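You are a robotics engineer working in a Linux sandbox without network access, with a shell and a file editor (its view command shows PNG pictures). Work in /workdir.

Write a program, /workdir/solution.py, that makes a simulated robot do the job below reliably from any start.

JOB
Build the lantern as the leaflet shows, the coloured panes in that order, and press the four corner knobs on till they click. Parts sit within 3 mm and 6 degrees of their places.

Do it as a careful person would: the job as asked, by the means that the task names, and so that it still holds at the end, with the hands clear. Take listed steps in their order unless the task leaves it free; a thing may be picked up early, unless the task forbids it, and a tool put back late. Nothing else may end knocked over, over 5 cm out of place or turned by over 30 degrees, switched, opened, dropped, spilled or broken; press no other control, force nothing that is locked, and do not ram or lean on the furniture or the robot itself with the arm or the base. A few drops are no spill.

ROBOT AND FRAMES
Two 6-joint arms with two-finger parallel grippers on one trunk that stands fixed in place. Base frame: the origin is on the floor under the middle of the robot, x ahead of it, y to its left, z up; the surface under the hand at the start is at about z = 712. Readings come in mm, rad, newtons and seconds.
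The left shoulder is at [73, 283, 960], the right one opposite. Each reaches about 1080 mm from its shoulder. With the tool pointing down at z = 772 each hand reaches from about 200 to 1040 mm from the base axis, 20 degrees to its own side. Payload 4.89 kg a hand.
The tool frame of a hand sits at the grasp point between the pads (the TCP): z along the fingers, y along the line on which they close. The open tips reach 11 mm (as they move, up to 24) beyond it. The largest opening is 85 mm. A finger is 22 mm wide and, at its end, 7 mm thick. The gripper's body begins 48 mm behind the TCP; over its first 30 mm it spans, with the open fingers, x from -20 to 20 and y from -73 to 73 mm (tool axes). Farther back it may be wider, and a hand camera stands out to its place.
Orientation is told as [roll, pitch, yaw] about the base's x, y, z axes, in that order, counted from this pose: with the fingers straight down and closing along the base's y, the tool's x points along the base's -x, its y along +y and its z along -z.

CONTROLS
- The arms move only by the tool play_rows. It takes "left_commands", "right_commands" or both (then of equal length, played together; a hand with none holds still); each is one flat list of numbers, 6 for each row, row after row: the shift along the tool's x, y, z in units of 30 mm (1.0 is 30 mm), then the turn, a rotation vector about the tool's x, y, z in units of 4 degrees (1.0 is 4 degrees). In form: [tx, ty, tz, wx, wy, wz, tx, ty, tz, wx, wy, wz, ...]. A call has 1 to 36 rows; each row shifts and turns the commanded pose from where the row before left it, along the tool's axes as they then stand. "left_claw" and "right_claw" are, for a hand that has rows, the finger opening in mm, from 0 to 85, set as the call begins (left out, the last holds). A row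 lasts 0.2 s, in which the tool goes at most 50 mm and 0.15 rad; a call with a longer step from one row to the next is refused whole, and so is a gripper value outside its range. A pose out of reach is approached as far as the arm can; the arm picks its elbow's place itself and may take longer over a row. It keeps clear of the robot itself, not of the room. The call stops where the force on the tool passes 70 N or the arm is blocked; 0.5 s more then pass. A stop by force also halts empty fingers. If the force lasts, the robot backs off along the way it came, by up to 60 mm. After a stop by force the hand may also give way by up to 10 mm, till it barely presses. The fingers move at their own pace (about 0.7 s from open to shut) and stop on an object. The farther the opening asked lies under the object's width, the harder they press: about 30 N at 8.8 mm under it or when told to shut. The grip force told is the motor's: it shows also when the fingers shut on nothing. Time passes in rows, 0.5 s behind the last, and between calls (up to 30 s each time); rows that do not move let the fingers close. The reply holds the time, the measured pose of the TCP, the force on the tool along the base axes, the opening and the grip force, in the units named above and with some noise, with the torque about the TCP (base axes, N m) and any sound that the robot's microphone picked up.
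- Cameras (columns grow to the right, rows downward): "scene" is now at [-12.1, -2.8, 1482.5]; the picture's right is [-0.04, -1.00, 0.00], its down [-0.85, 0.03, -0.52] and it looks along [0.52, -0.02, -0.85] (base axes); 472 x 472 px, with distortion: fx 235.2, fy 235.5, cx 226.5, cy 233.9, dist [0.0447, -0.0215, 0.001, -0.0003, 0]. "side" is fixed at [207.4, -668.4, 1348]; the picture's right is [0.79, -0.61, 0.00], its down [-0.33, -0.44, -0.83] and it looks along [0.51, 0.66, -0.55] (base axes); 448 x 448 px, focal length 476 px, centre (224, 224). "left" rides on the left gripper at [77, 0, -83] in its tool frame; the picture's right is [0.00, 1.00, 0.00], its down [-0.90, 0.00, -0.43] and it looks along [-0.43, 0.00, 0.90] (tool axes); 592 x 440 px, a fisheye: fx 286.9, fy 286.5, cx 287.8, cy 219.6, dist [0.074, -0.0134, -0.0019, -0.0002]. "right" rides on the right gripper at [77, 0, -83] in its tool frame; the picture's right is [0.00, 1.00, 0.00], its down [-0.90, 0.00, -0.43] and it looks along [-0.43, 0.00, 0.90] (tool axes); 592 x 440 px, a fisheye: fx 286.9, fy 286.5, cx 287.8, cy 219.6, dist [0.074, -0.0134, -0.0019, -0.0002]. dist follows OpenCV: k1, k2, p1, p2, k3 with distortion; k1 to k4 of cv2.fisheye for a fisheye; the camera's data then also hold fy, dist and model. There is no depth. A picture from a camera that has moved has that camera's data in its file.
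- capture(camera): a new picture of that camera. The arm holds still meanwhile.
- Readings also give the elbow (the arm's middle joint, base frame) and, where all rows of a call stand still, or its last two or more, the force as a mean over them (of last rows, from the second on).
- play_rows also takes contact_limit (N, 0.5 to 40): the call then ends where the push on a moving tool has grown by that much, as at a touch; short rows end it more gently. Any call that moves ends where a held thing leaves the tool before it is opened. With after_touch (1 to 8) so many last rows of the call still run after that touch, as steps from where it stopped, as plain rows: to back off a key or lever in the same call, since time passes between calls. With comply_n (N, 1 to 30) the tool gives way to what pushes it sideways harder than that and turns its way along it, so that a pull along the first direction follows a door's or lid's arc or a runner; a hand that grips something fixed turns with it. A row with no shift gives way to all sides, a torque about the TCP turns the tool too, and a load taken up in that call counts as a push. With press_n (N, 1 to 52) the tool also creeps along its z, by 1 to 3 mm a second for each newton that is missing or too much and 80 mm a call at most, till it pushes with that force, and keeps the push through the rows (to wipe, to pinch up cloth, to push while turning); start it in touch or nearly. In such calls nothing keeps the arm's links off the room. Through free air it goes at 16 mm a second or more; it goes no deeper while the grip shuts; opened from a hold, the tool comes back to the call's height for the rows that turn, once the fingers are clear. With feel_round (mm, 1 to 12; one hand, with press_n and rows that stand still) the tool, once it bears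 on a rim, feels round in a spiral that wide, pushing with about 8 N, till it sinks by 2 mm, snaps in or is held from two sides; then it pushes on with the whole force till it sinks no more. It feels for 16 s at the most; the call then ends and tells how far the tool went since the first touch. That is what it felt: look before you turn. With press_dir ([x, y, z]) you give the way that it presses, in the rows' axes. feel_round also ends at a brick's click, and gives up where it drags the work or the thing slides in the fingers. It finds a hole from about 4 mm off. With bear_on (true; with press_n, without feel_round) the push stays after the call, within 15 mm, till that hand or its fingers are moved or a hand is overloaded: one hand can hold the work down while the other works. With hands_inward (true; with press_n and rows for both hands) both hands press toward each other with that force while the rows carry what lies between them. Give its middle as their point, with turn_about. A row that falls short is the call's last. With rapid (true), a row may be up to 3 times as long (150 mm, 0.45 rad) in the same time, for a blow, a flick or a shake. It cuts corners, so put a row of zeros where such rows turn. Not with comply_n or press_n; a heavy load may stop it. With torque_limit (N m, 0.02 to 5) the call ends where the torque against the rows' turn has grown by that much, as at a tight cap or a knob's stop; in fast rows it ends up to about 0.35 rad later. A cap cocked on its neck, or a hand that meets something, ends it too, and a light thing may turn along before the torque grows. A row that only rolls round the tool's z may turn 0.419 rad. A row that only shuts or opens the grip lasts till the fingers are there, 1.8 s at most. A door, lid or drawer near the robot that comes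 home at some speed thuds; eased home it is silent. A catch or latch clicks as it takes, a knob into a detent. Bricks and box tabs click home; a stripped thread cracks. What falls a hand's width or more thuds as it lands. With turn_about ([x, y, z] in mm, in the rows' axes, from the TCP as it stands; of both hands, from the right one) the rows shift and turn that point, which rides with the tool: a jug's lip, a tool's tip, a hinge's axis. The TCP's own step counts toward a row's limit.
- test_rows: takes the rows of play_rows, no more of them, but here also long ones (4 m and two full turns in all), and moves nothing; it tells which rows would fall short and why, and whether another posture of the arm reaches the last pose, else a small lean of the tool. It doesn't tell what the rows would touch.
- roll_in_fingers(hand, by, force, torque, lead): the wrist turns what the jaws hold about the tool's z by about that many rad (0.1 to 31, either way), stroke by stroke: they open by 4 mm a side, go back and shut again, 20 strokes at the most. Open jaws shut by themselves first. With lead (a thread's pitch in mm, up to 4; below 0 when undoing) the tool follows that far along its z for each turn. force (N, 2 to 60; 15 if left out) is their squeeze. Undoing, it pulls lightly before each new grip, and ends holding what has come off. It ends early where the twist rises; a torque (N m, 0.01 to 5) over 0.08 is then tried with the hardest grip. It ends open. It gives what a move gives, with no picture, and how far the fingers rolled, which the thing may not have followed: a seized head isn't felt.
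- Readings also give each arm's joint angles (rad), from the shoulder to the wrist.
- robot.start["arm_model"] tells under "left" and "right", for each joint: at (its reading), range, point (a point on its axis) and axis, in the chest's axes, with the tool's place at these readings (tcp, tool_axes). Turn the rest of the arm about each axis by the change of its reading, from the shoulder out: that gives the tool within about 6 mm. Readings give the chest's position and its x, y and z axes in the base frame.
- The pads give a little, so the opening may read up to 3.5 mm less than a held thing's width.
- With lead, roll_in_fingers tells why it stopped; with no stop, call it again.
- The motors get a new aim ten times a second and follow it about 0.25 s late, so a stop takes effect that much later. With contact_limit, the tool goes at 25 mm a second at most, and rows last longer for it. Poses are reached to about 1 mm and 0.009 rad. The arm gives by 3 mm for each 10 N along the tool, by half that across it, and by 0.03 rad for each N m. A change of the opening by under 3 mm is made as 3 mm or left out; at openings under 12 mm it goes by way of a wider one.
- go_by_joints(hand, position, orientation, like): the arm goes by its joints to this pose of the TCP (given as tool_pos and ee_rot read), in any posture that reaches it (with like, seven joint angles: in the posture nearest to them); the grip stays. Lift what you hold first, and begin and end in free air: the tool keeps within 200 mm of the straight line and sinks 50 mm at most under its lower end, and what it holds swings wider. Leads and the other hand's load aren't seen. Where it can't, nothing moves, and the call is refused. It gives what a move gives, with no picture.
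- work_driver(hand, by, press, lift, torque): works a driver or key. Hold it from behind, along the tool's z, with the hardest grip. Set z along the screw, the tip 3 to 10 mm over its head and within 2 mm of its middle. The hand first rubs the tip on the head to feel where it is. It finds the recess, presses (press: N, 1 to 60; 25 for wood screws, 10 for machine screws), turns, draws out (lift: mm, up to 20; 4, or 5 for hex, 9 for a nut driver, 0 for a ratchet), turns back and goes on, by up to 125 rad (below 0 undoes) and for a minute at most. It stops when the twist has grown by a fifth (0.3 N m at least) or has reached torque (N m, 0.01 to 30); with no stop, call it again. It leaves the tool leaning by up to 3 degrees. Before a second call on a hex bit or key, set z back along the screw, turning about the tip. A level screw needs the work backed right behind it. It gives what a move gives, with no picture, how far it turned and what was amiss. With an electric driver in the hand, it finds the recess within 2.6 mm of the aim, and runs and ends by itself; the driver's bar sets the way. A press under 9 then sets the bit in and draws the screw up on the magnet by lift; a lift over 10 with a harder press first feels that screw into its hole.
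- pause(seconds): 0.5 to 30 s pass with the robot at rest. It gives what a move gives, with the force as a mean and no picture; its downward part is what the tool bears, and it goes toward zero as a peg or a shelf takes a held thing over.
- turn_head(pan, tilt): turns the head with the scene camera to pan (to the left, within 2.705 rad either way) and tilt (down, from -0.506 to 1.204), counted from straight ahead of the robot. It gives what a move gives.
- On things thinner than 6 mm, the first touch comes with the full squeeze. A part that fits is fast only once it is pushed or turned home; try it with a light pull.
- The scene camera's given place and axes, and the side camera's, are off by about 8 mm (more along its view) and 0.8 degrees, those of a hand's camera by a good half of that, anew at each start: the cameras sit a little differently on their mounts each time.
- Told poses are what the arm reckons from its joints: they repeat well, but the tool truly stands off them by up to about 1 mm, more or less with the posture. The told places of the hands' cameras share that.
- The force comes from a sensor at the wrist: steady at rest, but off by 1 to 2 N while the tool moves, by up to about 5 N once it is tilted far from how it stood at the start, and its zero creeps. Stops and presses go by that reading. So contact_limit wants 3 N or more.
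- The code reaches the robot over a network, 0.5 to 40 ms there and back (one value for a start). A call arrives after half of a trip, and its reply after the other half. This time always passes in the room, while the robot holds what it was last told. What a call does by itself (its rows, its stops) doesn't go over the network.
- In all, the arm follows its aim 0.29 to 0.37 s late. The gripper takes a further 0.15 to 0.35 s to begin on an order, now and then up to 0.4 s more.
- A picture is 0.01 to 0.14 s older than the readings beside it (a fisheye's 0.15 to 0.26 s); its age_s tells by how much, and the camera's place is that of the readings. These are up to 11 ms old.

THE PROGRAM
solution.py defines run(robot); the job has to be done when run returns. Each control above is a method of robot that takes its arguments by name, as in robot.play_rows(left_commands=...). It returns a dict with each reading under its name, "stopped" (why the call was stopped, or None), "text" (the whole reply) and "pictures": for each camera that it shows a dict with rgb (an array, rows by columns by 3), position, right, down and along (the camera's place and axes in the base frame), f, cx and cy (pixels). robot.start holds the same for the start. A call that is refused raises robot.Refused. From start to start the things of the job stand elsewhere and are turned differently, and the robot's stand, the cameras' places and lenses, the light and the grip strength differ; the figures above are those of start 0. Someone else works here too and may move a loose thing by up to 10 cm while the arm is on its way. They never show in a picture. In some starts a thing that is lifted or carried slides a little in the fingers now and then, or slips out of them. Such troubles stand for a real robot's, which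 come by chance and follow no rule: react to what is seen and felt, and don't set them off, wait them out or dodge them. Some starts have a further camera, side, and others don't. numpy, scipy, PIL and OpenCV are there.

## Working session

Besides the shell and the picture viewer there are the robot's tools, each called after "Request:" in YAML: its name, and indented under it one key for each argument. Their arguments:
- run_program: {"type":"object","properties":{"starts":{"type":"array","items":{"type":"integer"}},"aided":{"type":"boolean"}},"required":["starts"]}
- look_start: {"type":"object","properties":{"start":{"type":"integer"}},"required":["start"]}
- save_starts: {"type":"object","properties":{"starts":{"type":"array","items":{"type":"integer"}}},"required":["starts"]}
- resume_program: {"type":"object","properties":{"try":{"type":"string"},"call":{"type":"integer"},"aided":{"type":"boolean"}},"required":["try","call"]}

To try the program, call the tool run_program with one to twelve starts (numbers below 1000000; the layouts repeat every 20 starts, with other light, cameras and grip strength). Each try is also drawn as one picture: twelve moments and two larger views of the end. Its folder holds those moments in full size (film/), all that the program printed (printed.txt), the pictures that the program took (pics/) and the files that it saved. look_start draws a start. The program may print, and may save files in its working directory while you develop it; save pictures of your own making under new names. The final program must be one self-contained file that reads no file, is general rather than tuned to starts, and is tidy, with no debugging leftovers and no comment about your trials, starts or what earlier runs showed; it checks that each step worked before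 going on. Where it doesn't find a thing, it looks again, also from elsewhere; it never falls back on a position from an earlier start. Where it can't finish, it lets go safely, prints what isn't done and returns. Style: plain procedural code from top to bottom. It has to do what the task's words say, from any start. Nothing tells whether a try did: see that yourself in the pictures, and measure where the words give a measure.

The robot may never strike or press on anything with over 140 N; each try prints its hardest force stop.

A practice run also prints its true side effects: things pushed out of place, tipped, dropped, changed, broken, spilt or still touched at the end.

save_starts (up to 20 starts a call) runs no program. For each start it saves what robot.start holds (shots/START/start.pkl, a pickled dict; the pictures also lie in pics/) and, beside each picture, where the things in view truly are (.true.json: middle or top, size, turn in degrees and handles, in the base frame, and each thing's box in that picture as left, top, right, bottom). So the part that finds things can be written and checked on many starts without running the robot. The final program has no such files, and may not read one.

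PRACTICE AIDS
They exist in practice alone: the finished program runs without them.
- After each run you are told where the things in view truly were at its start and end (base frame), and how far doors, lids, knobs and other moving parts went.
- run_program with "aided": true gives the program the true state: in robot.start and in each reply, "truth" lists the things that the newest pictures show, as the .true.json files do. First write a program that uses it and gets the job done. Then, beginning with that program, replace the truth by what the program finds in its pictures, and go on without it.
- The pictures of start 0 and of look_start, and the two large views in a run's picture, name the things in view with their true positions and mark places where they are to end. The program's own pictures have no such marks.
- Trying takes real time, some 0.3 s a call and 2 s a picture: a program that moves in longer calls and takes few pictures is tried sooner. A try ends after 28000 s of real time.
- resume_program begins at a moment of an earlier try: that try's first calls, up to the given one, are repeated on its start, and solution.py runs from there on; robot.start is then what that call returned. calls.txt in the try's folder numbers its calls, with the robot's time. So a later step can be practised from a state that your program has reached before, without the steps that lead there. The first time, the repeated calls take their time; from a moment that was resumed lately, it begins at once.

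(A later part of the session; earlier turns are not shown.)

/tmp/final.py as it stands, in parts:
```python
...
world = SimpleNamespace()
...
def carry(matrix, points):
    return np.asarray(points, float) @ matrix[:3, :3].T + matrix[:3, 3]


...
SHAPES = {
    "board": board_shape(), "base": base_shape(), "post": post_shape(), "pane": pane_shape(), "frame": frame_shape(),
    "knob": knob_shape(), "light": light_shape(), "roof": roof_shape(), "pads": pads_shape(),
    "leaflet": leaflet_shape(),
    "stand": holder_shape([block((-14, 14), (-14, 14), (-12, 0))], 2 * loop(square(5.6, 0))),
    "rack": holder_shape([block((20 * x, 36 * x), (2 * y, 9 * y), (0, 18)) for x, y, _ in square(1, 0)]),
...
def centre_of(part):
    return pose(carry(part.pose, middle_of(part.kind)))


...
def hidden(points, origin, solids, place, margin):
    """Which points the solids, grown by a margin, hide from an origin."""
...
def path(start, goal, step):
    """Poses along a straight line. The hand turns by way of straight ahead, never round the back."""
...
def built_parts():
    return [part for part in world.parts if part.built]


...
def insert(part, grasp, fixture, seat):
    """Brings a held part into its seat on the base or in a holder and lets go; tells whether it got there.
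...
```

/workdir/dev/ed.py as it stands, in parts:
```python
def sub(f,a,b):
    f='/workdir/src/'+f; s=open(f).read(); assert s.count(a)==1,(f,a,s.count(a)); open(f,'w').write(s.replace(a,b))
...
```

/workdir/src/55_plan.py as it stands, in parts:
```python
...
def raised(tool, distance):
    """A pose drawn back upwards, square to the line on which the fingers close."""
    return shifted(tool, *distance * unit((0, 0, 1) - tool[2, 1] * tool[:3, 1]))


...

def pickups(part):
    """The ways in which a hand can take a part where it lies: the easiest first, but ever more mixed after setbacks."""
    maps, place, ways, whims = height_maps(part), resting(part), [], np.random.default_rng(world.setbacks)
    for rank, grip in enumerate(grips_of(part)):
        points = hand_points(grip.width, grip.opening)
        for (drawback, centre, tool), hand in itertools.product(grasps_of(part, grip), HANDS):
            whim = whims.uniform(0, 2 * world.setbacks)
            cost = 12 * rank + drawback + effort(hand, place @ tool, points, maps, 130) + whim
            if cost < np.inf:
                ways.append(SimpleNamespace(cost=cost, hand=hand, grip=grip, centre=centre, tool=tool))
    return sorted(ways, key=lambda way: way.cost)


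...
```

```bash
cd /workdir && cat src/30_camera.py && sed -n 1,169p src/60_survey.py
```

```text
# ---------------------------------------------------------------- hand cameras

def camera_pose(picture):
    u, _, v = np.linalg.svd(np.array([picture["right"], picture["down"], picture["along"]]).T)
    matrix = pose(picture["position"])
    matrix[:3, :3] = u @ v
    return matrix


def make_view(hand, picture):
    return SimpleNamespace(
        hand=hand, rgb=picture["rgb"], image=picture["rgb"].astype(np.float32), flow=None, hues=None, tints={},
        tool=camera_pose(picture) @ inverse(world.told_mount[hand]),
        focal=np.array([picture["f"], picture["fy"]]), centre=np.array([picture["cx"], picture["cy"]]),
        dist=picture["dist"], fingers=[solid(s) for s in gripper_solids(width_of(hand))])


def look(hand):
    return make_view(hand, world.robot.capture(camera=hand)["pictures"][hand])


def eye(view):
    return view.tool @ world.mount[view.hand]


def project(view, points):
    """Pixels of points given in the base frame."""
    local = carry(inverse(eye(view)), points)
    across = np.hypot(local[..., 0], local[..., 1]) + 1e-9
    angle = np.minimum(np.arctan2(across, local[..., 2]), 1.4)
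    radius = angle * np.polyval([*view.dist[::-1], 1.0], angle * angle)
    return view.centre + view.focal * local[..., :2] * (radius / across)[..., None]


def in_picture(view, pixels, border=6):
    size = np.array(view.rgb.shape[1::-1])
    inside = np.all((pixels > border) & (pixels < size - 1 - border), axis=-1)
    return inside & (np.linalg.norm(pixels - view.centre, axis=-1) < 1.1 * view.focal[0] - border)


def sample(image, pixels, method=cv2.INTER_LINEAR):
    """Values of an image at a two-dimensional array of pixels."""
    return cv2.remap(image, pixels.astype(np.float32), None, method, borderMode=cv2.BORDER_REPLICATE)


def hidden(points, origin, solids, place, margin):
    """Which points the solids, grown by a margin, hide from an origin."""
    back = inverse(place)
    origin = carry(back, origin)
    rays = carry(back, points) - origin
    covered = np.zeros(len(points), bool)
    for piece in solids:
        outside = piece.planes[:, :3] @ origin + piece.planes[:, 3] - margin
        rate = rays @ piece.planes[:, :3].T
        rate[np.abs(rate) < 1e-9] = 1e-9
        reach = -outside / rate
        enter = np.where(rate < 0, reach, 0).max(axis=1)
        leave = np.where(rate > 0, reach, 1).min(axis=1)
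        covered |= enter < np.minimum(leave, 1)
    return covered


def place_in(view, part):
    return view.tool @ part.pose if part.hand else part.pose


def in_sight(view, points, part=None, others=()):
    """Which points are in the picture and not behind the fingers, the part itself or other parts."""
    origin = eye(view)[:3, 3]
    seen = in_picture(view, project(view, points))
    if part is None or part.kind != "pads":
        seen &= ~hidden(points, origin, view.fingers, view.tool, 0.8)
    if part is not None:
        seen &= ~hidden(points, origin, SHAPES[part.kind].solids, place_in(view, part), -0.05)
    rays = unit(points - origin)
    for other in others:
        if other is not part and other.hand in (None, view.hand):
            place = place_in(view, other)
            towards = carry(place, middle_of(other.kind)) - origin
            if np.any(towards @ towards - (rays @ towards) ** 2 < (radius_of(other.kind) + 2) ** 2):
                margin = -0.3 if part is not None and part.built and other.built else 1.0
                seen[seen] = ~hidden(points[seen], origin, SHAPES[other.kind].solids, place, margin)
    return seen


# ---------------------------------------------------------------- fitting shapes to edges

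def outline(view, part, others):
    """Visible edge points of a part in its own frame, with their normals in the picture."""
    model, place = SHAPES[part.kind], place_in(view, part)
    origin = carry(inverse(place), eye(view)[:3, 3])
    shows = np.einsum("nfk,nk->nf", model.facets, origin - model.points).prod(axis=1) < 0
    points, tangents = model.points[shows], model.tangents[shows]
    seen = in_sight(view, carry(place, points), part, others)
    points, tangents = points[seen], tangents[seen]
    along = unit(project(view, carry(place, points + 0.1 * tangents)) - project(view, carry(place, points)))
    return points, along[:, ::-1] * (1, -1)


def nearest_edges(view, pixels, normals, span):
    """Offset along the normal to the best edge within a span of pixels, and that edge's contrast."""
    steps = np.arange(-span - 1.5, span + 1.6, 0.5)
    line = pixels[:, None] + steps[None, :, None] * normals[:, None]
    aside = normals[:, None, ::-1] * (1, -1)
    profile = sum(sample(view.image, line + k * aside, cv2.INTER_CUBIC) for k in (-1, 0, 1)) / 3
    slope = np.linalg.norm(profile[:, 4:] + profile[:, 3:-1] - profile[:, 1:-3] - profile[:, :-4], axis=2) / 3
    before, here, after = slope[:, :-2], slope[:, 1:-1], slope[:, 2:]
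    offsets = steps[3:-3] + 0.25 * (before - after) / np.minimum(before - 2 * here + after, -1e-6)
    merit = np.sqrt(here) * ((here >= before) & (here > after)) * np.exp(-(steps[3:-3] / span) ** 2)
    best = np.arange(len(pixels)), merit.argmax(axis=1)
    found = merit[best] > 0
    return np.where(found, offsets[best], 0), np.where(found, here[best], 0)


def crowded(pixels, normals):
    """Which edge points have a parallel edge so close that the two blur into one."""
    pairs = cKDTree(pixels).query_pairs(3.0, output_type="ndarray")
    a, b = pairs.T
    gap = np.abs(np.sum((pixels[a] - pixels[b]) * normals[a], axis=1))
    close = (np.abs(np.sum(normals[a] * normals[b], axis=1)) > 0.95) & (gap > 0.9) & (gap < 2.6)
    return np.isin(np.arange(len(pixels)), pairs[close])


def edge_equations(view, part, others, span):
    """The part's edge points, how their offsets in the picture change as they move, the offsets and weights."""
    points, normals = outline(view, part, others)
    spots = carry(place_in(view, part), points)
    if len(spots) == 0:
        return spots, spots, np.zeros(0), np.zeros(0)
    pixels = project(view, spots)
    offsets, contrast = nearest_edges(view, pixels, normals, span)
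    pulls = np.stack([np.sum((project(view, spots + 0.01 * axis) - pixels) * normals, axis=1) / 0.01
                      for axis in np.eye(3)], 1)
    weights = contrast ** 2 / (contrast ** 2 + 36) / (1 + (offsets / (0.25 * span)) ** 2) ** 2
    return spots, pulls, offsets, weights * np.where(crowded(pixels, normals), 0.15, 1.0)


def levers(frame, spots, pulls):
    local = pulls @ frame[:3, :3]
    return np.c_[local, np.cross(carry(inverse(frame), spots), local)]


def loose(parts, spread, expected=None, pivot=np.eye(4)):
    """A rigid group for fit(): its first part is expected at a pose, give or take a spread.

    The spread is in mm and degrees along the axes of the pivot, a frame that rides on that part.
    """
    expected = parts[0].pose if expected is None else expected
    spread = np.r_[spread[:3], np.radians(spread[3:])]
    return SimpleNamespace(parts=parts, expected=expected @ pivot, pivot=pivot, spread=spread)


def move_together(parts, new_pose):
    change = new_pose @ inverse(parts[0].pose)
    for part in parts:
        part.pose = change @ part.pose


def fit(views, groups, others=(), spans=(5, 4, 3, 2, 2, 2), mount_too=False):
    """Moves groups of parts, and the camera on its mount if asked, until their edges lie on the pictures'."""
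    hand = views[0].hand
    spreads = [group.spread for group in groups] + [MOUNT_SPREAD] * mount_too
    stiffness = np.concatenate(spreads) ** -2.0
    for span in spans:
        strain = [step_between(group.parts[0].pose @ group.pivot, group.expected) for group in groups]
        strain += [step_between(world.mount[hand], world.told_mount[hand])] * mount_too
        matrix, vector = np.diag(stiffness), stiffness * np.concatenate(strain)
        for view, (i, group) in itertools.product(views, enumerate(groups)):
            for part in group.parts:
                spots, pulls, offsets, weights = edge_equations(view, part, others, span)
                rows = np.zeros((len(spots), len(stiffness)))
                rows[:, 6 * i:6 * i + 6] = levers(place_in(view, group.parts[0]) @ group.pivot, spots, pulls)
                if mount_too:
                    rows[:, -6:] = -levers(eye(view), spots, pulls)
                matrix += rows.T @ (rows * weights[:, None])
                vector += rows.T @ (offsets * weights)
        steps = np.linalg.solve(matrix, vector).reshape(-1, 6)
        for group, step in zip(groups, steps):
            move_together(group.parts, group.parts[0].pose @ group.pivot @ small_move(step) @ inverse(group.pivot))
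        if mount_too:
            world.mount[hand] = world.mount[hand] @ small_move(steps[-1])


def edge_flow(view):
    """Per pixel the doubled angle of the colour gradient, as a vector that saturates with contrast."""
    if view.flow is None:
        smooth = cv2.GaussianBlur(view.image, (0, 0), 0.8)
        gx, gy = (cv2.Sobel(smooth, cv2.CV_32F, *order) / 8 for order in ((1, 0), (0, 1)))
        xx, xy, yy = (gx * gx).sum(2), (gx * gy).sum(2), (gy * gy).sum(2)
        view.flow = np.dstack([xx - yy, 2 * xy]) / (xx + yy + 36)[..., None]
    return view.flow


def edge_scores(views, part, moves, others=()):
    """How well the part's edges meet the pictures' (up to 1) after each of some moves in its own frame."""
    total, count = np.zeros(len(moves)), 0
    for view in views:
        points, normals = outline(view, part, others)
        points, normals = points[::len(points) // 250 + 1], normals[::len(points) // 250 + 1]
        if len(points):
            spots = carry_each(place_in(view, part) @ np.array(moves), points)
            doubled = np.c_[normals[:, 0] ** 2 - normals[:, 1] ** 2, 2 * normals[:, 0] * normals[:, 1]]
            total += np.sum(sample(edge_flow(view), project(view, spots)) * doubled, axis=(1, 2))
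            count += len(points)
    return total / max(count, 20)


def match(views, part, others=()):
    return edge_scores(views, part, [np.eye(4)], others)[0]


def spread_of(reach, step):
    return step * np.arange(-round(reach / step), round(reach / step) + 1)


def shifts(xs=(0,), ys=(0,), zs=(0,)):
    moves = np.tile(np.eye(4), (len(xs) * len(ys) * len(zs), 1, 1))
    moves[:, :3, 3] = block(xs, ys, zs)
    return moves


def best_pose(views, part, starts, moves, others=(), by_colour=0.0):
    """Puts the part at the start pose and move that suit the pictures best; returns the score."""
    results = []
    for start in starts:
        part.pose = start
        scores = edge_scores(views, part, moves, others)
        if by_colour:
            scores += by_colour * tint_shares(views, part, moves, others)
        results.append((scores.max(), start @ moves[scores.argmax()]))
    score, part.pose = max(results, key=lambda result: result[0])
    return score


# ---------------------------------------------------------------- getting to know the table

OVERVIEWS = ((20, 1000, 0), (-30, 975, 55), (110, 975, 0), (40, 975, -45))


def begin(robot):
    world.robot, world.reply, world.parts, world.sounds = robot, robot.start, [], ""
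    world.bumps, world.setbacks, world.random = 0, 0, np.random.default_rng(0)
    world.aim, world.shoulder, world.told_mount, world.mount, world.board_colour = {}, {}, {}, {}, {}
    for hand in HANDS:
        world.aim[hand] = tool_of(hand)
        world.shoulder[hand] = np.add(robot.start["chest position"], robot.start["arm_model"][hand]["point"][0])
        world.told_mount[hand] = inverse(tool_of(hand)) @ camera_pose(robot.start["pictures"][hand])
        world.mount[hand] = world.told_mount[hand]


def find_board(views):
    """Finds the board that the kit is laid out on; tells whether the pictures show it."""
    found = patches(views, "board", (0,), (pose((650, 0, 0)), np.array([400, 750])))
    if not found or found[0][1][0] < 250 or found[0][1][1] < 80:
        return False
    world.board = pose(found[0][0][:3, 3], wrap(yaw_of(found[0][0]) + 90, 180))
    return True


def find_base(views):
    """Looks for the base in each picture alone, as the cameras do not yet agree. Unlike the frame, it has no window."""
    adopt([(score * tint_share([view], part), part)
           for view in views for score, part in candidates([view], "base", work_area())], 0.5)


def measure_board(views):
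    board = new_part("board", world.board)
    best_pose(views, board, [board.pose], shifts(spread_of(12, 2), spread_of(12, 2)))
    fit(views, [loose([board], (5, 5, 0.1, 0.01, 0.01, 1))], spans=(4, 3, 2, 2))
    note('board', P(world.board), P(board.pose), match(views, board))
    world.board = board.pose


def work_area():
    """The board and a wide margin round it."""
    return world.board @ pose((-10, 0, 0)), BOARD + (150, 160)


def overview(back=20.0, height=1000.0, swing=0.0):
    """Pictures of the whole board from high up, two by each hand."""
    views = []
    for hand, aside in (("left", 150), ("right", -260), ("left", 350), ("right", -50)):
        place = pose(world.board[:3, 3] + (-back, aside, 0), swing if hand == "left" else -swing) @ TOOL_DOWN
        if go(hand, at_height(place, height), claw=85, rest=1):
            views.append(look(hand))
    return views


def calibrate(hand, far_views):
    """Finds how the camera really sits on the hand, from pictures of the base at different attitudes."""
    base = the("base")
    ahead = bearing(hand, base.pose[:3, 3])
    stances = ((0, 0, ahead), (ahead + 70, 12, ahead), (ahead, 22, ahead + 60), (ahead, 22, ahead - 60),
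               (ahead - 70, 12, ahead))
    views = [look_at(hand, base.pose[:3, 3], yaw, 875, lean, towards, 22) for yaw, lean, towards in stances]
    views, seen = [view for view in views if view], []
    for view in views:
        guess = new_part("base", base.pose)
        best_pose([view], guess, [base.pose], shifts(spread_of(20, 2), spread_of(20, 2), spread_of(16, 4)))
        fit([view], [loose([guess], (10, 10, 10, 2, 2, 3))])
        if match([view], guess) > 0.5:
            seen.append((view, inverse(eye(view)) @ guess.pose))
    if len(seen) < 3:
        raise Unfinished(f"the {hand} camera could not be calibrated on the base")

    def disagreement(steps):
        place, mount = base.pose @ small_move(steps[:6]), world.told_mount[hand] @ small_move(steps[6:])
        gaps = [step_between(place, view.tool @ mount @ relative) * (1, 1, 1, 60, 60, 60) for view, relative in seen]
        return np.concatenate([*gaps, 0.3 * steps[6:] / MOUNT_SPREAD])

    steps = least_squares(disagreement, np.zeros(12), loss="soft_l1").x
    base.pose, world.mount[hand] = base.pose @ small_move(steps[:6]), world.told_mount[hand] @ small_move(steps[6:])
    views = [view for view, _ in seen] + [view for view in far_views if view.hand == hand]
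    level = at_height(upright(base.pose), BOARD_Z + BASE_HEIGHT)
    groups = [loose([base], (5, 5, 1, 0.2, 0.2, 2), level), loose([new_part("pads", np.eye(4), hand)], [1e-3] * 6)]
    fit(views, groups, spans=(5, 5, 4, 3, 2, 2), mount_too=True)
    note('calibrated', hand, len(seen), D(world.told_mount[hand], world.mount[hand]), P(base.pose))
    return views[:1]


def survey():
    """Finds the board, calibrates both cameras on the base and finds the parts."""
    views = [make_view(hand, world.robot.start["pictures"][hand]) for hand in HANDS]
    for x in (None, 550, 700):
        for hand, y in (("left", 200), ("right", -300)) if x else ():
            move(hand, pose((x, y, 1050)) @ TOOL_DOWN, rest=1)
            views.append(look(hand))
        if find_board(views):
            break
    else:
        raise Unfinished("the board is not in sight")
    for stance in OVERVIEWS:
        views += overview(*stance)
        find_board(views)
        find_base(views)
        if parts_named("base"):
            break
    else:
        raise Unfinished("the lantern's base is not in sight")
    base = the("base")
    base.built = True
    world.parts.append(new_part("leaflet", upright(base.pose)))
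    for hand in HANDS[::-1]:
        views += calibrate(hand, views)
        base.holder.pose = the("leaflet").pose = upright(base.pose)
    find_board(views)
    measure_board(views)
    for name in KIT:
        add_missing(name, views)
    for name in KIT:
        search(name)


def add_missing(name, views):
    if is_missing(name):
        adopt(candidates(views, name, (world.board, BOARD - 8) if name == "post" else work_area()), 0.27)


def nearest_hand(point):
    return min(HANDS, key=lambda hand: np.linalg.norm(point - world.shoulder[hand]))


def inspect(name, place, doubted=None, again=True):
    """Looks closely, from three sides, at a place where a part may lie in any attitude.

    A known part that is in doubt counts as an obstacle until the pictures are taken, and is forgotten then.
    """
    floor = lantern_top() if place[2, 3] > UP_HIGH else BOARD_Z
    spot = at_height(place, np.clip(place[2, 3], floor + 10, floor + 30))[:3, 3]
    hand, height = nearest_hand(spot), floor + (152 if name.split()[-1] in HOLDERS else 127)
    yaws = bearing(hand, spot) + world.random.uniform(-20, 20) + np.array([70, 0, -70])
    views = [view for yaw in yaws if (view := look_at(hand, spot, yaw, height, 8, yaw, 24))]
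    world.parts = [part for part in world.parts if part is not doubted]
    known = len(parts_named(name))
    for i, view in enumerate(views): keep(f'{name}_i{i}', view)
    if len(views) > 1:
        find_close(views, name, (pose(spot, yaw_of(world.board)), np.array([130, 130])))
    for part in parts_named(name)[known:]:
        if again and has_fallen(part) and apart(centre_of(part), place) > 55:
            inspect(name, centre_of(part), part, False)


def search(name):
    """Looks over the table, from ever different places, until all parts of a name are known."""
    for stance in OVERVIEWS:
        if is_missing(name):
            for hand in HANDS:
                call_up(hand)
            views = overview(*stance)
            for i, view in enumerate(views): keep(f'{name}_o{i}', view)
            for other in KIT:
                add_missing(other, views)
            for place, _ in stray_patches(views, name, work_area())[:5]:
                if is_missing(name):
                    inspect(name, place)


def look_again(part):
    """Looks for a part that may no longer be where it was known to be, first round that place."""
    inspect(part.name, centre_of(part), part)
    search(part.name)
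```

```bash
cd /workdir && cat dev/inject.py; echo ------; cat dev/hook.py; echo ------; cat /tmp/seq0.py; echo -----; cat /tmp/seq1.py; echo -----; cat dev/sum.py; echo ----; cat dev/resume2.sh; echo ----; cat dev/ed.py; ls dev; grep -n "def centre_of" -A4 src/*.py; grep -n "def built_parts" -A3 src/*.py; grep -n "def evidence" -A10 src/*.py
```

```text
# dev only: lets parts fall somewhere on their way, to practise picking them up again
TRUTH=[[]]; RNG=[None]; DROPS=[0]
def look(hand):
    o=world.robot.capture(camera=hand); TRUTH[0]=o.get('truth',TRUTH[0])
    return make_view(hand,o['pictures'][hand])
def tell(name,near):
    key=name.replace(' pane',' resin').replace('light','tea light').replace('post','lantern post').replace('frame','top frame')
    T=TRUTH[0]; T=T.get('things',T) if isinstance(T,dict) else T
    c=[t for t in T if key in t['name']]
    if c:
        t=min(c,key=lambda t:np.linalg.norm(np.array(t['centre'])-near)); note('TRUE',name,t['centre'],t['yaw'],t['tilt'],'EST',near)
_look_again=look_again
def look_again(part):
    old=list(world.parts); _look_again(part)
    for p in parts_named(part.name):
        if all(p is not q for q in old): tell(p.name,centre_of(p)[:3,3]); note('   tilt',tilt_of(p.pose))
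_bring=bring_over
def bring_over(part,grasp,fixture,seat,entry):
    global go
    if RNG[0] is None: RNG[0]=np.random.default_rng(int(abs(world.robot.start['left_tool_pos'][0]*1000))+SALT)
    rng=RNG[0]
    if not fixture.built or hasattr(grasp,'tried') or DROPS[0]>=MAXD or rng.random()>PD[part.kind]:
        grasp.tried=True; return _bring(part,grasp,fixture,seat,entry)
    DROPS[0]+=1; hand=grasp.hand; legs=[]; _go=go
    go=lambda h,g,step=40.,**k: legs.append(g) or True
    travel(hand,shifted(fixture.pose@seat@grasp.tool,z=entry+34)); go=_go
    pts=[world.aim[hand]]+legs; dur=np.array([0.9+np.linalg.norm(a[:3,3]-b[:3,3])/170 for a,b in zip(pts,pts[1:])])
    t=rng.uniform(0,min(dur.sum(),TMAX)) if rng.random()>LATE else dur.sum()-rng.uniform(0.4,1.5)
    for a,b,d in zip(pts,pts[1:],dur):
        if t>=d: go(hand,b); t-=d
        else:
            ps=path(a,b,3); go(hand,ps[int(np.clip((t-.3)/(d-.5),0,1)*(len(ps)-1))]); break
    note('DROPPED',part.name,P(tool_of(hand)@part.pose),'B',P(fixture.pose)[:2])
    set_claw(hand,min(85,grasp.grip.width+5),4); set_claw(hand,grasp.grip.shut,4)
    return False
------

# ---- dev hooks
import pickle, os, time, traceback
np.set_printoptions(precision=2,suppress=True,linewidth=200)
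LOG=open('log.txt','w')
CALLS=[0]
def note(*a):
    print(f"[{CALLS[0]}]",*[round(float(x),2) if isinstance(x,(float,np.floating)) else [round(float(y),2) for y in x] if isinstance(x,list) and x and isinstance(x[0],(float,np.floating)) else x for x in a],file=LOG,flush=True)
def P(T):
    r,p,y=Rotation.from_matrix(T[:3,:3]).as_euler('xyz',degrees=True); return np.round(np.r_[T[:3,3],r,p,y],1)
def D(a,b):
    s=step_between(a,b); return np.round(np.r_[s[:3],np.degrees(s[3:])],2)
def state():
    st={k:v for k,v in vars(world).items() if k not in('robot','reply')}
    for p in world.parts:
        if p.grasp is not None: p.grasp.views=None; p.grasp.grip=SimpleNamespace(**p.grasp.grip._asdict()) if hasattr(p.grasp.grip,'_asdict') else p.grasp.grip
    return st
def keep(name,view):
    v=SimpleNamespace(**{**vars(view),'image':None,'flow':None,'hues':None,'tints':{}})
    pickle.dump((v,state()),open(f"k{CALLS[0]:03d}_{name.replace(' ','_')}.pkl",'wb'))
def mark(name):
    note('MARK',name,'t',world.reply['t'],'cpu',round(time.process_time()))
    pickle.dump(state(),open(f'state_{name}.pkl','wb'))
class Spy:
    def __init__(s,r): s.r=r; s.start=r.start; s.Refused=r.Refused
    def __getattr__(s,n):
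        f=getattr(s.r,n)
        def g(**k):
            CALLS[0]+=1
            o=f(**k)
            extra={a:b for a,b in o.items() if a not in s.start and not any(w in a for w in('joints allow','mean force','mean torque','stopped','text','stops so far'))}
            if n!='capture' and (extra or (o['stopped'] and 'contact_limit' not in k)): note('  !!',str(o['stopped'])[:150],str(extra)[:200])
            return o
        return g
_run=run
def run(robot):
    robot=Spy(robot)
    if 'RESUME' in globals():
        world.robot,world.reply=robot,robot.start
        vars(world).update(pickle.loads(RESUME)); CALLS[0]=RESUME_CALL
        resumed()
    else: _run(robot)
------
SALT=0; MAXD=0; TMAX=4.0; PD=dict(post=0,light=0,pane=0,frame=0,knob=0,roof=0)
LATE=0
-----
LATE=0.6; SALT=7; MAXD=2; TMAX=4.0; PD=dict(post=0.03,light=0.15,pane=0.08,frame=0.4,knob=0.2,roof=0.9)
-----
import sys,re,glob
for d in sorted(glob.glob(f'/workdir/runs/{sys.argv[1]}_start*'),key=lambda d:int(d.split('start')[1])):
    L=open(d+'/log.txt').read().split('\n'); out=[];n=0;sl=0;hs=[];again=0
    for l in L:
        m=re.match(r'\[(\d+)\] +(\S+) ?(.*)',l)
        if not m: continue
        c,k,r=m.groups()
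        if k=='take': n=0;hs=[];sl=0;se=0;hand=r.split(' left')[0]!=r
        if k=='probe': n+=1
        if k=='seated': se+=1
        if k=='held':
            hs.append(float(re.search(r' (-?\d\.\d+) ',' '+r).group(1))); sl=[float(x) for x in r.split('[')[-1].strip(' ]').split()]
        if k=='check':
            name=r.split(' 0')[0].split(' -0')[0]; sc=re.search(r'-?\d\.\d+',r).group(0)
            big=f" slid{np_}" if (np_:=[round(x) for x in sl] if sl and (max(map(abs,sl[:3]))>2 or max(map(abs,sl[3:]))>3) else '') else ''
            out.append(f"{name[:2]}{'L' if hand else 'R'}{n}{'s%d'%se if se>1 else ''}{'(h%.2f)'%min(hs) if hs and min(hs)<.4 else ''}{'(c'+sc+')' if float(sc)<.47 else ''}{big.replace(', ',',')}")
        if k=='press': f=r.split()[0]
        if k=='!!' and 'snap' in r: out.append('*')
        elif k=='!!' and 'left the tool' in r: out.append(f'SLIP@{c}')
        elif k=='!!' and 'thud' in r and 'None' in r: pass
        elif k=='!!': out.append(f'!!{c}:'+re.sub(r"None|[{}']|hand out of reach, approached as far as the arm can",'',r)[:50])
        if k in('AGAIN','relay','room','NOWAY'): out.append(f'{k.lower()}@{c}')
        if k=='DROPPED': out.append(f'DROP {r[:2]}@{c}')
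        if k=='TRUE': out.append('t'+r.split(' EST')[0].split()[-1])
        if k in('UNFINISHED','WRONG'): out.append(f'{k}@{c} {r}')
        if k=='MARK' and 'roof' in r: out.append('DONE '+c+' '+r[5:])
    print(d.split('start')[1]+':',' '.join(out))
----
#!/bin/bash
# usage: resume2.sh run_dir kept_file_prefix [seq file] ; goes on with the build from the state in a kept view
cd /workdir
f=$(ls runs/$1/$2*.pkl | tail -1); call=$(basename $f | sed 's/k\([0-9]*\)_.*/\1/')
python3 - <<P > /tmp/r.py
import pickle
v,st=pickle.load(open('$f','rb'))
print(open('dev/hook.py').read()); print(open('dev/inject.py').read()); print(open('${3:-/tmp/seq0.py}').read())
print("RESUME =",repr(pickle.dumps(st))); print("RESUME_CALL = int('$call')")
print('''
_install=install; SEEN=Counter()
def install(name,choose):
    SEEN[name]+=1
    if SEEN[name]>sum(p.name==name for p in built_parts()): _install(name,choose)
survey=lambda:None
begin=lambda robot:None
def resumed(): _run(world.robot)
''')
P
dev/build.sh /tmp/r.py; echo call $call
----
def sub(f,a,b):
    f='/workdir/src/'+f; s=open(f).read(); assert s.count(a)==1,(f,a,s.count(a)); open(f,'w').write(s.replace(a,b))
def cut(f,start,end,b):
    """replace from start up to (not including) end"""
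    f='/workdir/src/'+f; s=open(f).read(); assert s.count(start)==1,(f,start,s.count(start))
    i=s.index(start); j=s.index(end,i+1) if end else len(s); open(f,'w').write(s[:i]+b+s[j:])
build.sh
col1.py
col2.py
corr0_left.npy
corr0_right.npy
devlib.py
droptest.py
ed.py
exp1.py
exp2.py
exp20.py
exp3.py
exp4.py
exp5.py
exp6.py
exp7.py
exp8.py
explib.py
f.sh
final.py
hook.py
inject.py
mont.py
mounts.pkl
mounts2.pkl
o1.py
o10.py
o11.py
o12.py
o13.py
o14.py
o15.py
o16.py
o17.py
o18.py
o19.py
o2.py
o20.py
o3.py
o4.py
o5.py
o6.py
o7.py
o8.py
o9.py
off.py
probes.py
resume.sh
resume2.sh
sum.py
t1.py
t2.py
t3.py
t4.py
t5.py
vis.py
src/20_shapes.py:208:def centre_of(part):
src/20_shapes.py-209-    return pose(carry(part.pose, middle_of(part.kind)))
src/20_shapes.py-210-
src/20_shapes.py-211-
src/20_shapes.py-212-def has_fallen(part):
src/50_find.py:53:def built_parts():
src/50_find.py-54-    return [part for part in world.parts if part.built]
src/50_find.py-55-
src/50_find.py-56-
src/50_find.py:94:def evidence(views, part):
src/50_find.py-95-    """How surely the pictures show a part at its pose, from edges and colour; about 0.3 and up is there."""
src/50_find.py-96-    return match(views, part, world.parts) * min(1.0, tint_share(views, part, world.parts) / 0.45)
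src/50_find.py-97-
src/50_find.py-98-
src/50_find.py-99-def unobstructed(view, level):
src/50_find.py-100-    """A mask of the pixels that show neither the fingers nor a known part that might hide another at some level."""
src/50_find.py-101-    mask = np.ones(view.rgb.shape[:2], np.float32)
src/50_find.py-102-    parts = [part for part in world.parts if not part.hand and part.kind not in ("base", "rails", "leaflet")]
src/50_find.py-103-    obstacles = [carry(view.tool, piece.corners) for piece in view.fingers]
src/50_find.py-104-    obstacles += [carry(part.pose, piece.corners) for part in parts for piece in SHAPES[part.kind].solids
```

```bash
cd /workdir && cp -r src /tmp/src_v1 && python3 - <<'E'
import sys; sys.path.insert(0,'dev')
from ed import *
sub('55_plan.py','''def pickups(part):''','''def is_screened(part, hand, tool):
    """Whether the lantern hides a part from a hand's camera just above a grasp."""
    camera, middle = carry(raised(tool, 12), world.mount[hand][:3, 3]), centre_of(part)[None, :3, 3]
    return any(hidden(middle, camera, SHAPES[other.kind].solids, other.pose, 4).any()
               for other in built_parts() if other.kind in ("pane", "frame"))


def pickups(part):''')
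sub('55_plan.py','''            if cost < np.inf:
                ways.append(''','''            if cost < np.inf:
                cost += 15 * is_screened(part, hand, place @ tool)
                ways.append(''')
E
python3 dev/final.py /tmp/final_v2.py; diff /tmp/final_v1.py /tmp/final_v2.py
cat > /tmp/seq2.py <<'E'
LATE=0.45; SALT=11; MAXD=2; TMAX=5.0; PD=dict(post=0.0,light=0.0,pane=0.0,frame=0.0,knob=0.25,roof=0.95)
E
dev/build.sh dev/hook.py dev/inject.py /tmp/seq2.py
```

```text
unused top: {'run', '_'}
shadows in shifted {'y', 'x'}
shadows in square {'y', 'x'}
shadows in circle {'y', 'x'}
shadows in board_shape {'y', 'x', '_'}
shadows in base_shape {'y', 'x'}
shadows in post_shape {'y', 'x'}
shadows in frame_shape {'y', 'x'}
shadows in surface_points {'_'}
shadows in part_points {'point'}
shadows in camera_pose {'_'}
shadows in bearing {'y', 'x', 'point'}
shadows in wrist_joints {'y', 'x', '_'}
shadows in turn_to_grooves {'y', 'x', '_'}
shadows in home_in {'_'}
shadows in find_close {'_'}
shadows in hand_points {'point'}
shadows in height_maps {'_'}
shadows in grasps_of {'x', 'point', '_'}
shadows in park {'_'}
shadows in calibrate {'_'}
shadows in survey {'y', 'x'}
shadows in nearest_hand {'point'}
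shadows in search {'_'}
shadows in nudge {'y', 'x'}
shadows in hover_over {'_'}
shadows in take {'x', '_'}
shadows in feel_in {'_'}
shadows in pushing_poses {'_'}
shadows in shove {'_'}
shadows in press_knob {'_'}
shadows in next_post {'y', 'x', '_'}
shadows in next_knob {'y', 'x'}
shadows in build {'_'}
shadows in look_over {'_'}
2058 lines; over 120: 0 over 130: 0 max 120
1195a1196,1202
> def is_screened(part, hand, tool):
>     """Whether the lantern hides a part from a hand's camera just above a grasp."""
>     camera, middle = carry(raised(tool, 12), world.mount[hand][:3, 3]), centre_of(part)[None, :3, 3]
>     return any(hidden(middle, camera, SHAPES[other.kind].solids, other.pose, 4).any()
>                for other in built_parts() if other.kind in ("pane", "frame"))
> 
> 
1204a1212
>                 cost += 15 * is_screened(part, hand, place @ tool)
2178 solution.py
```

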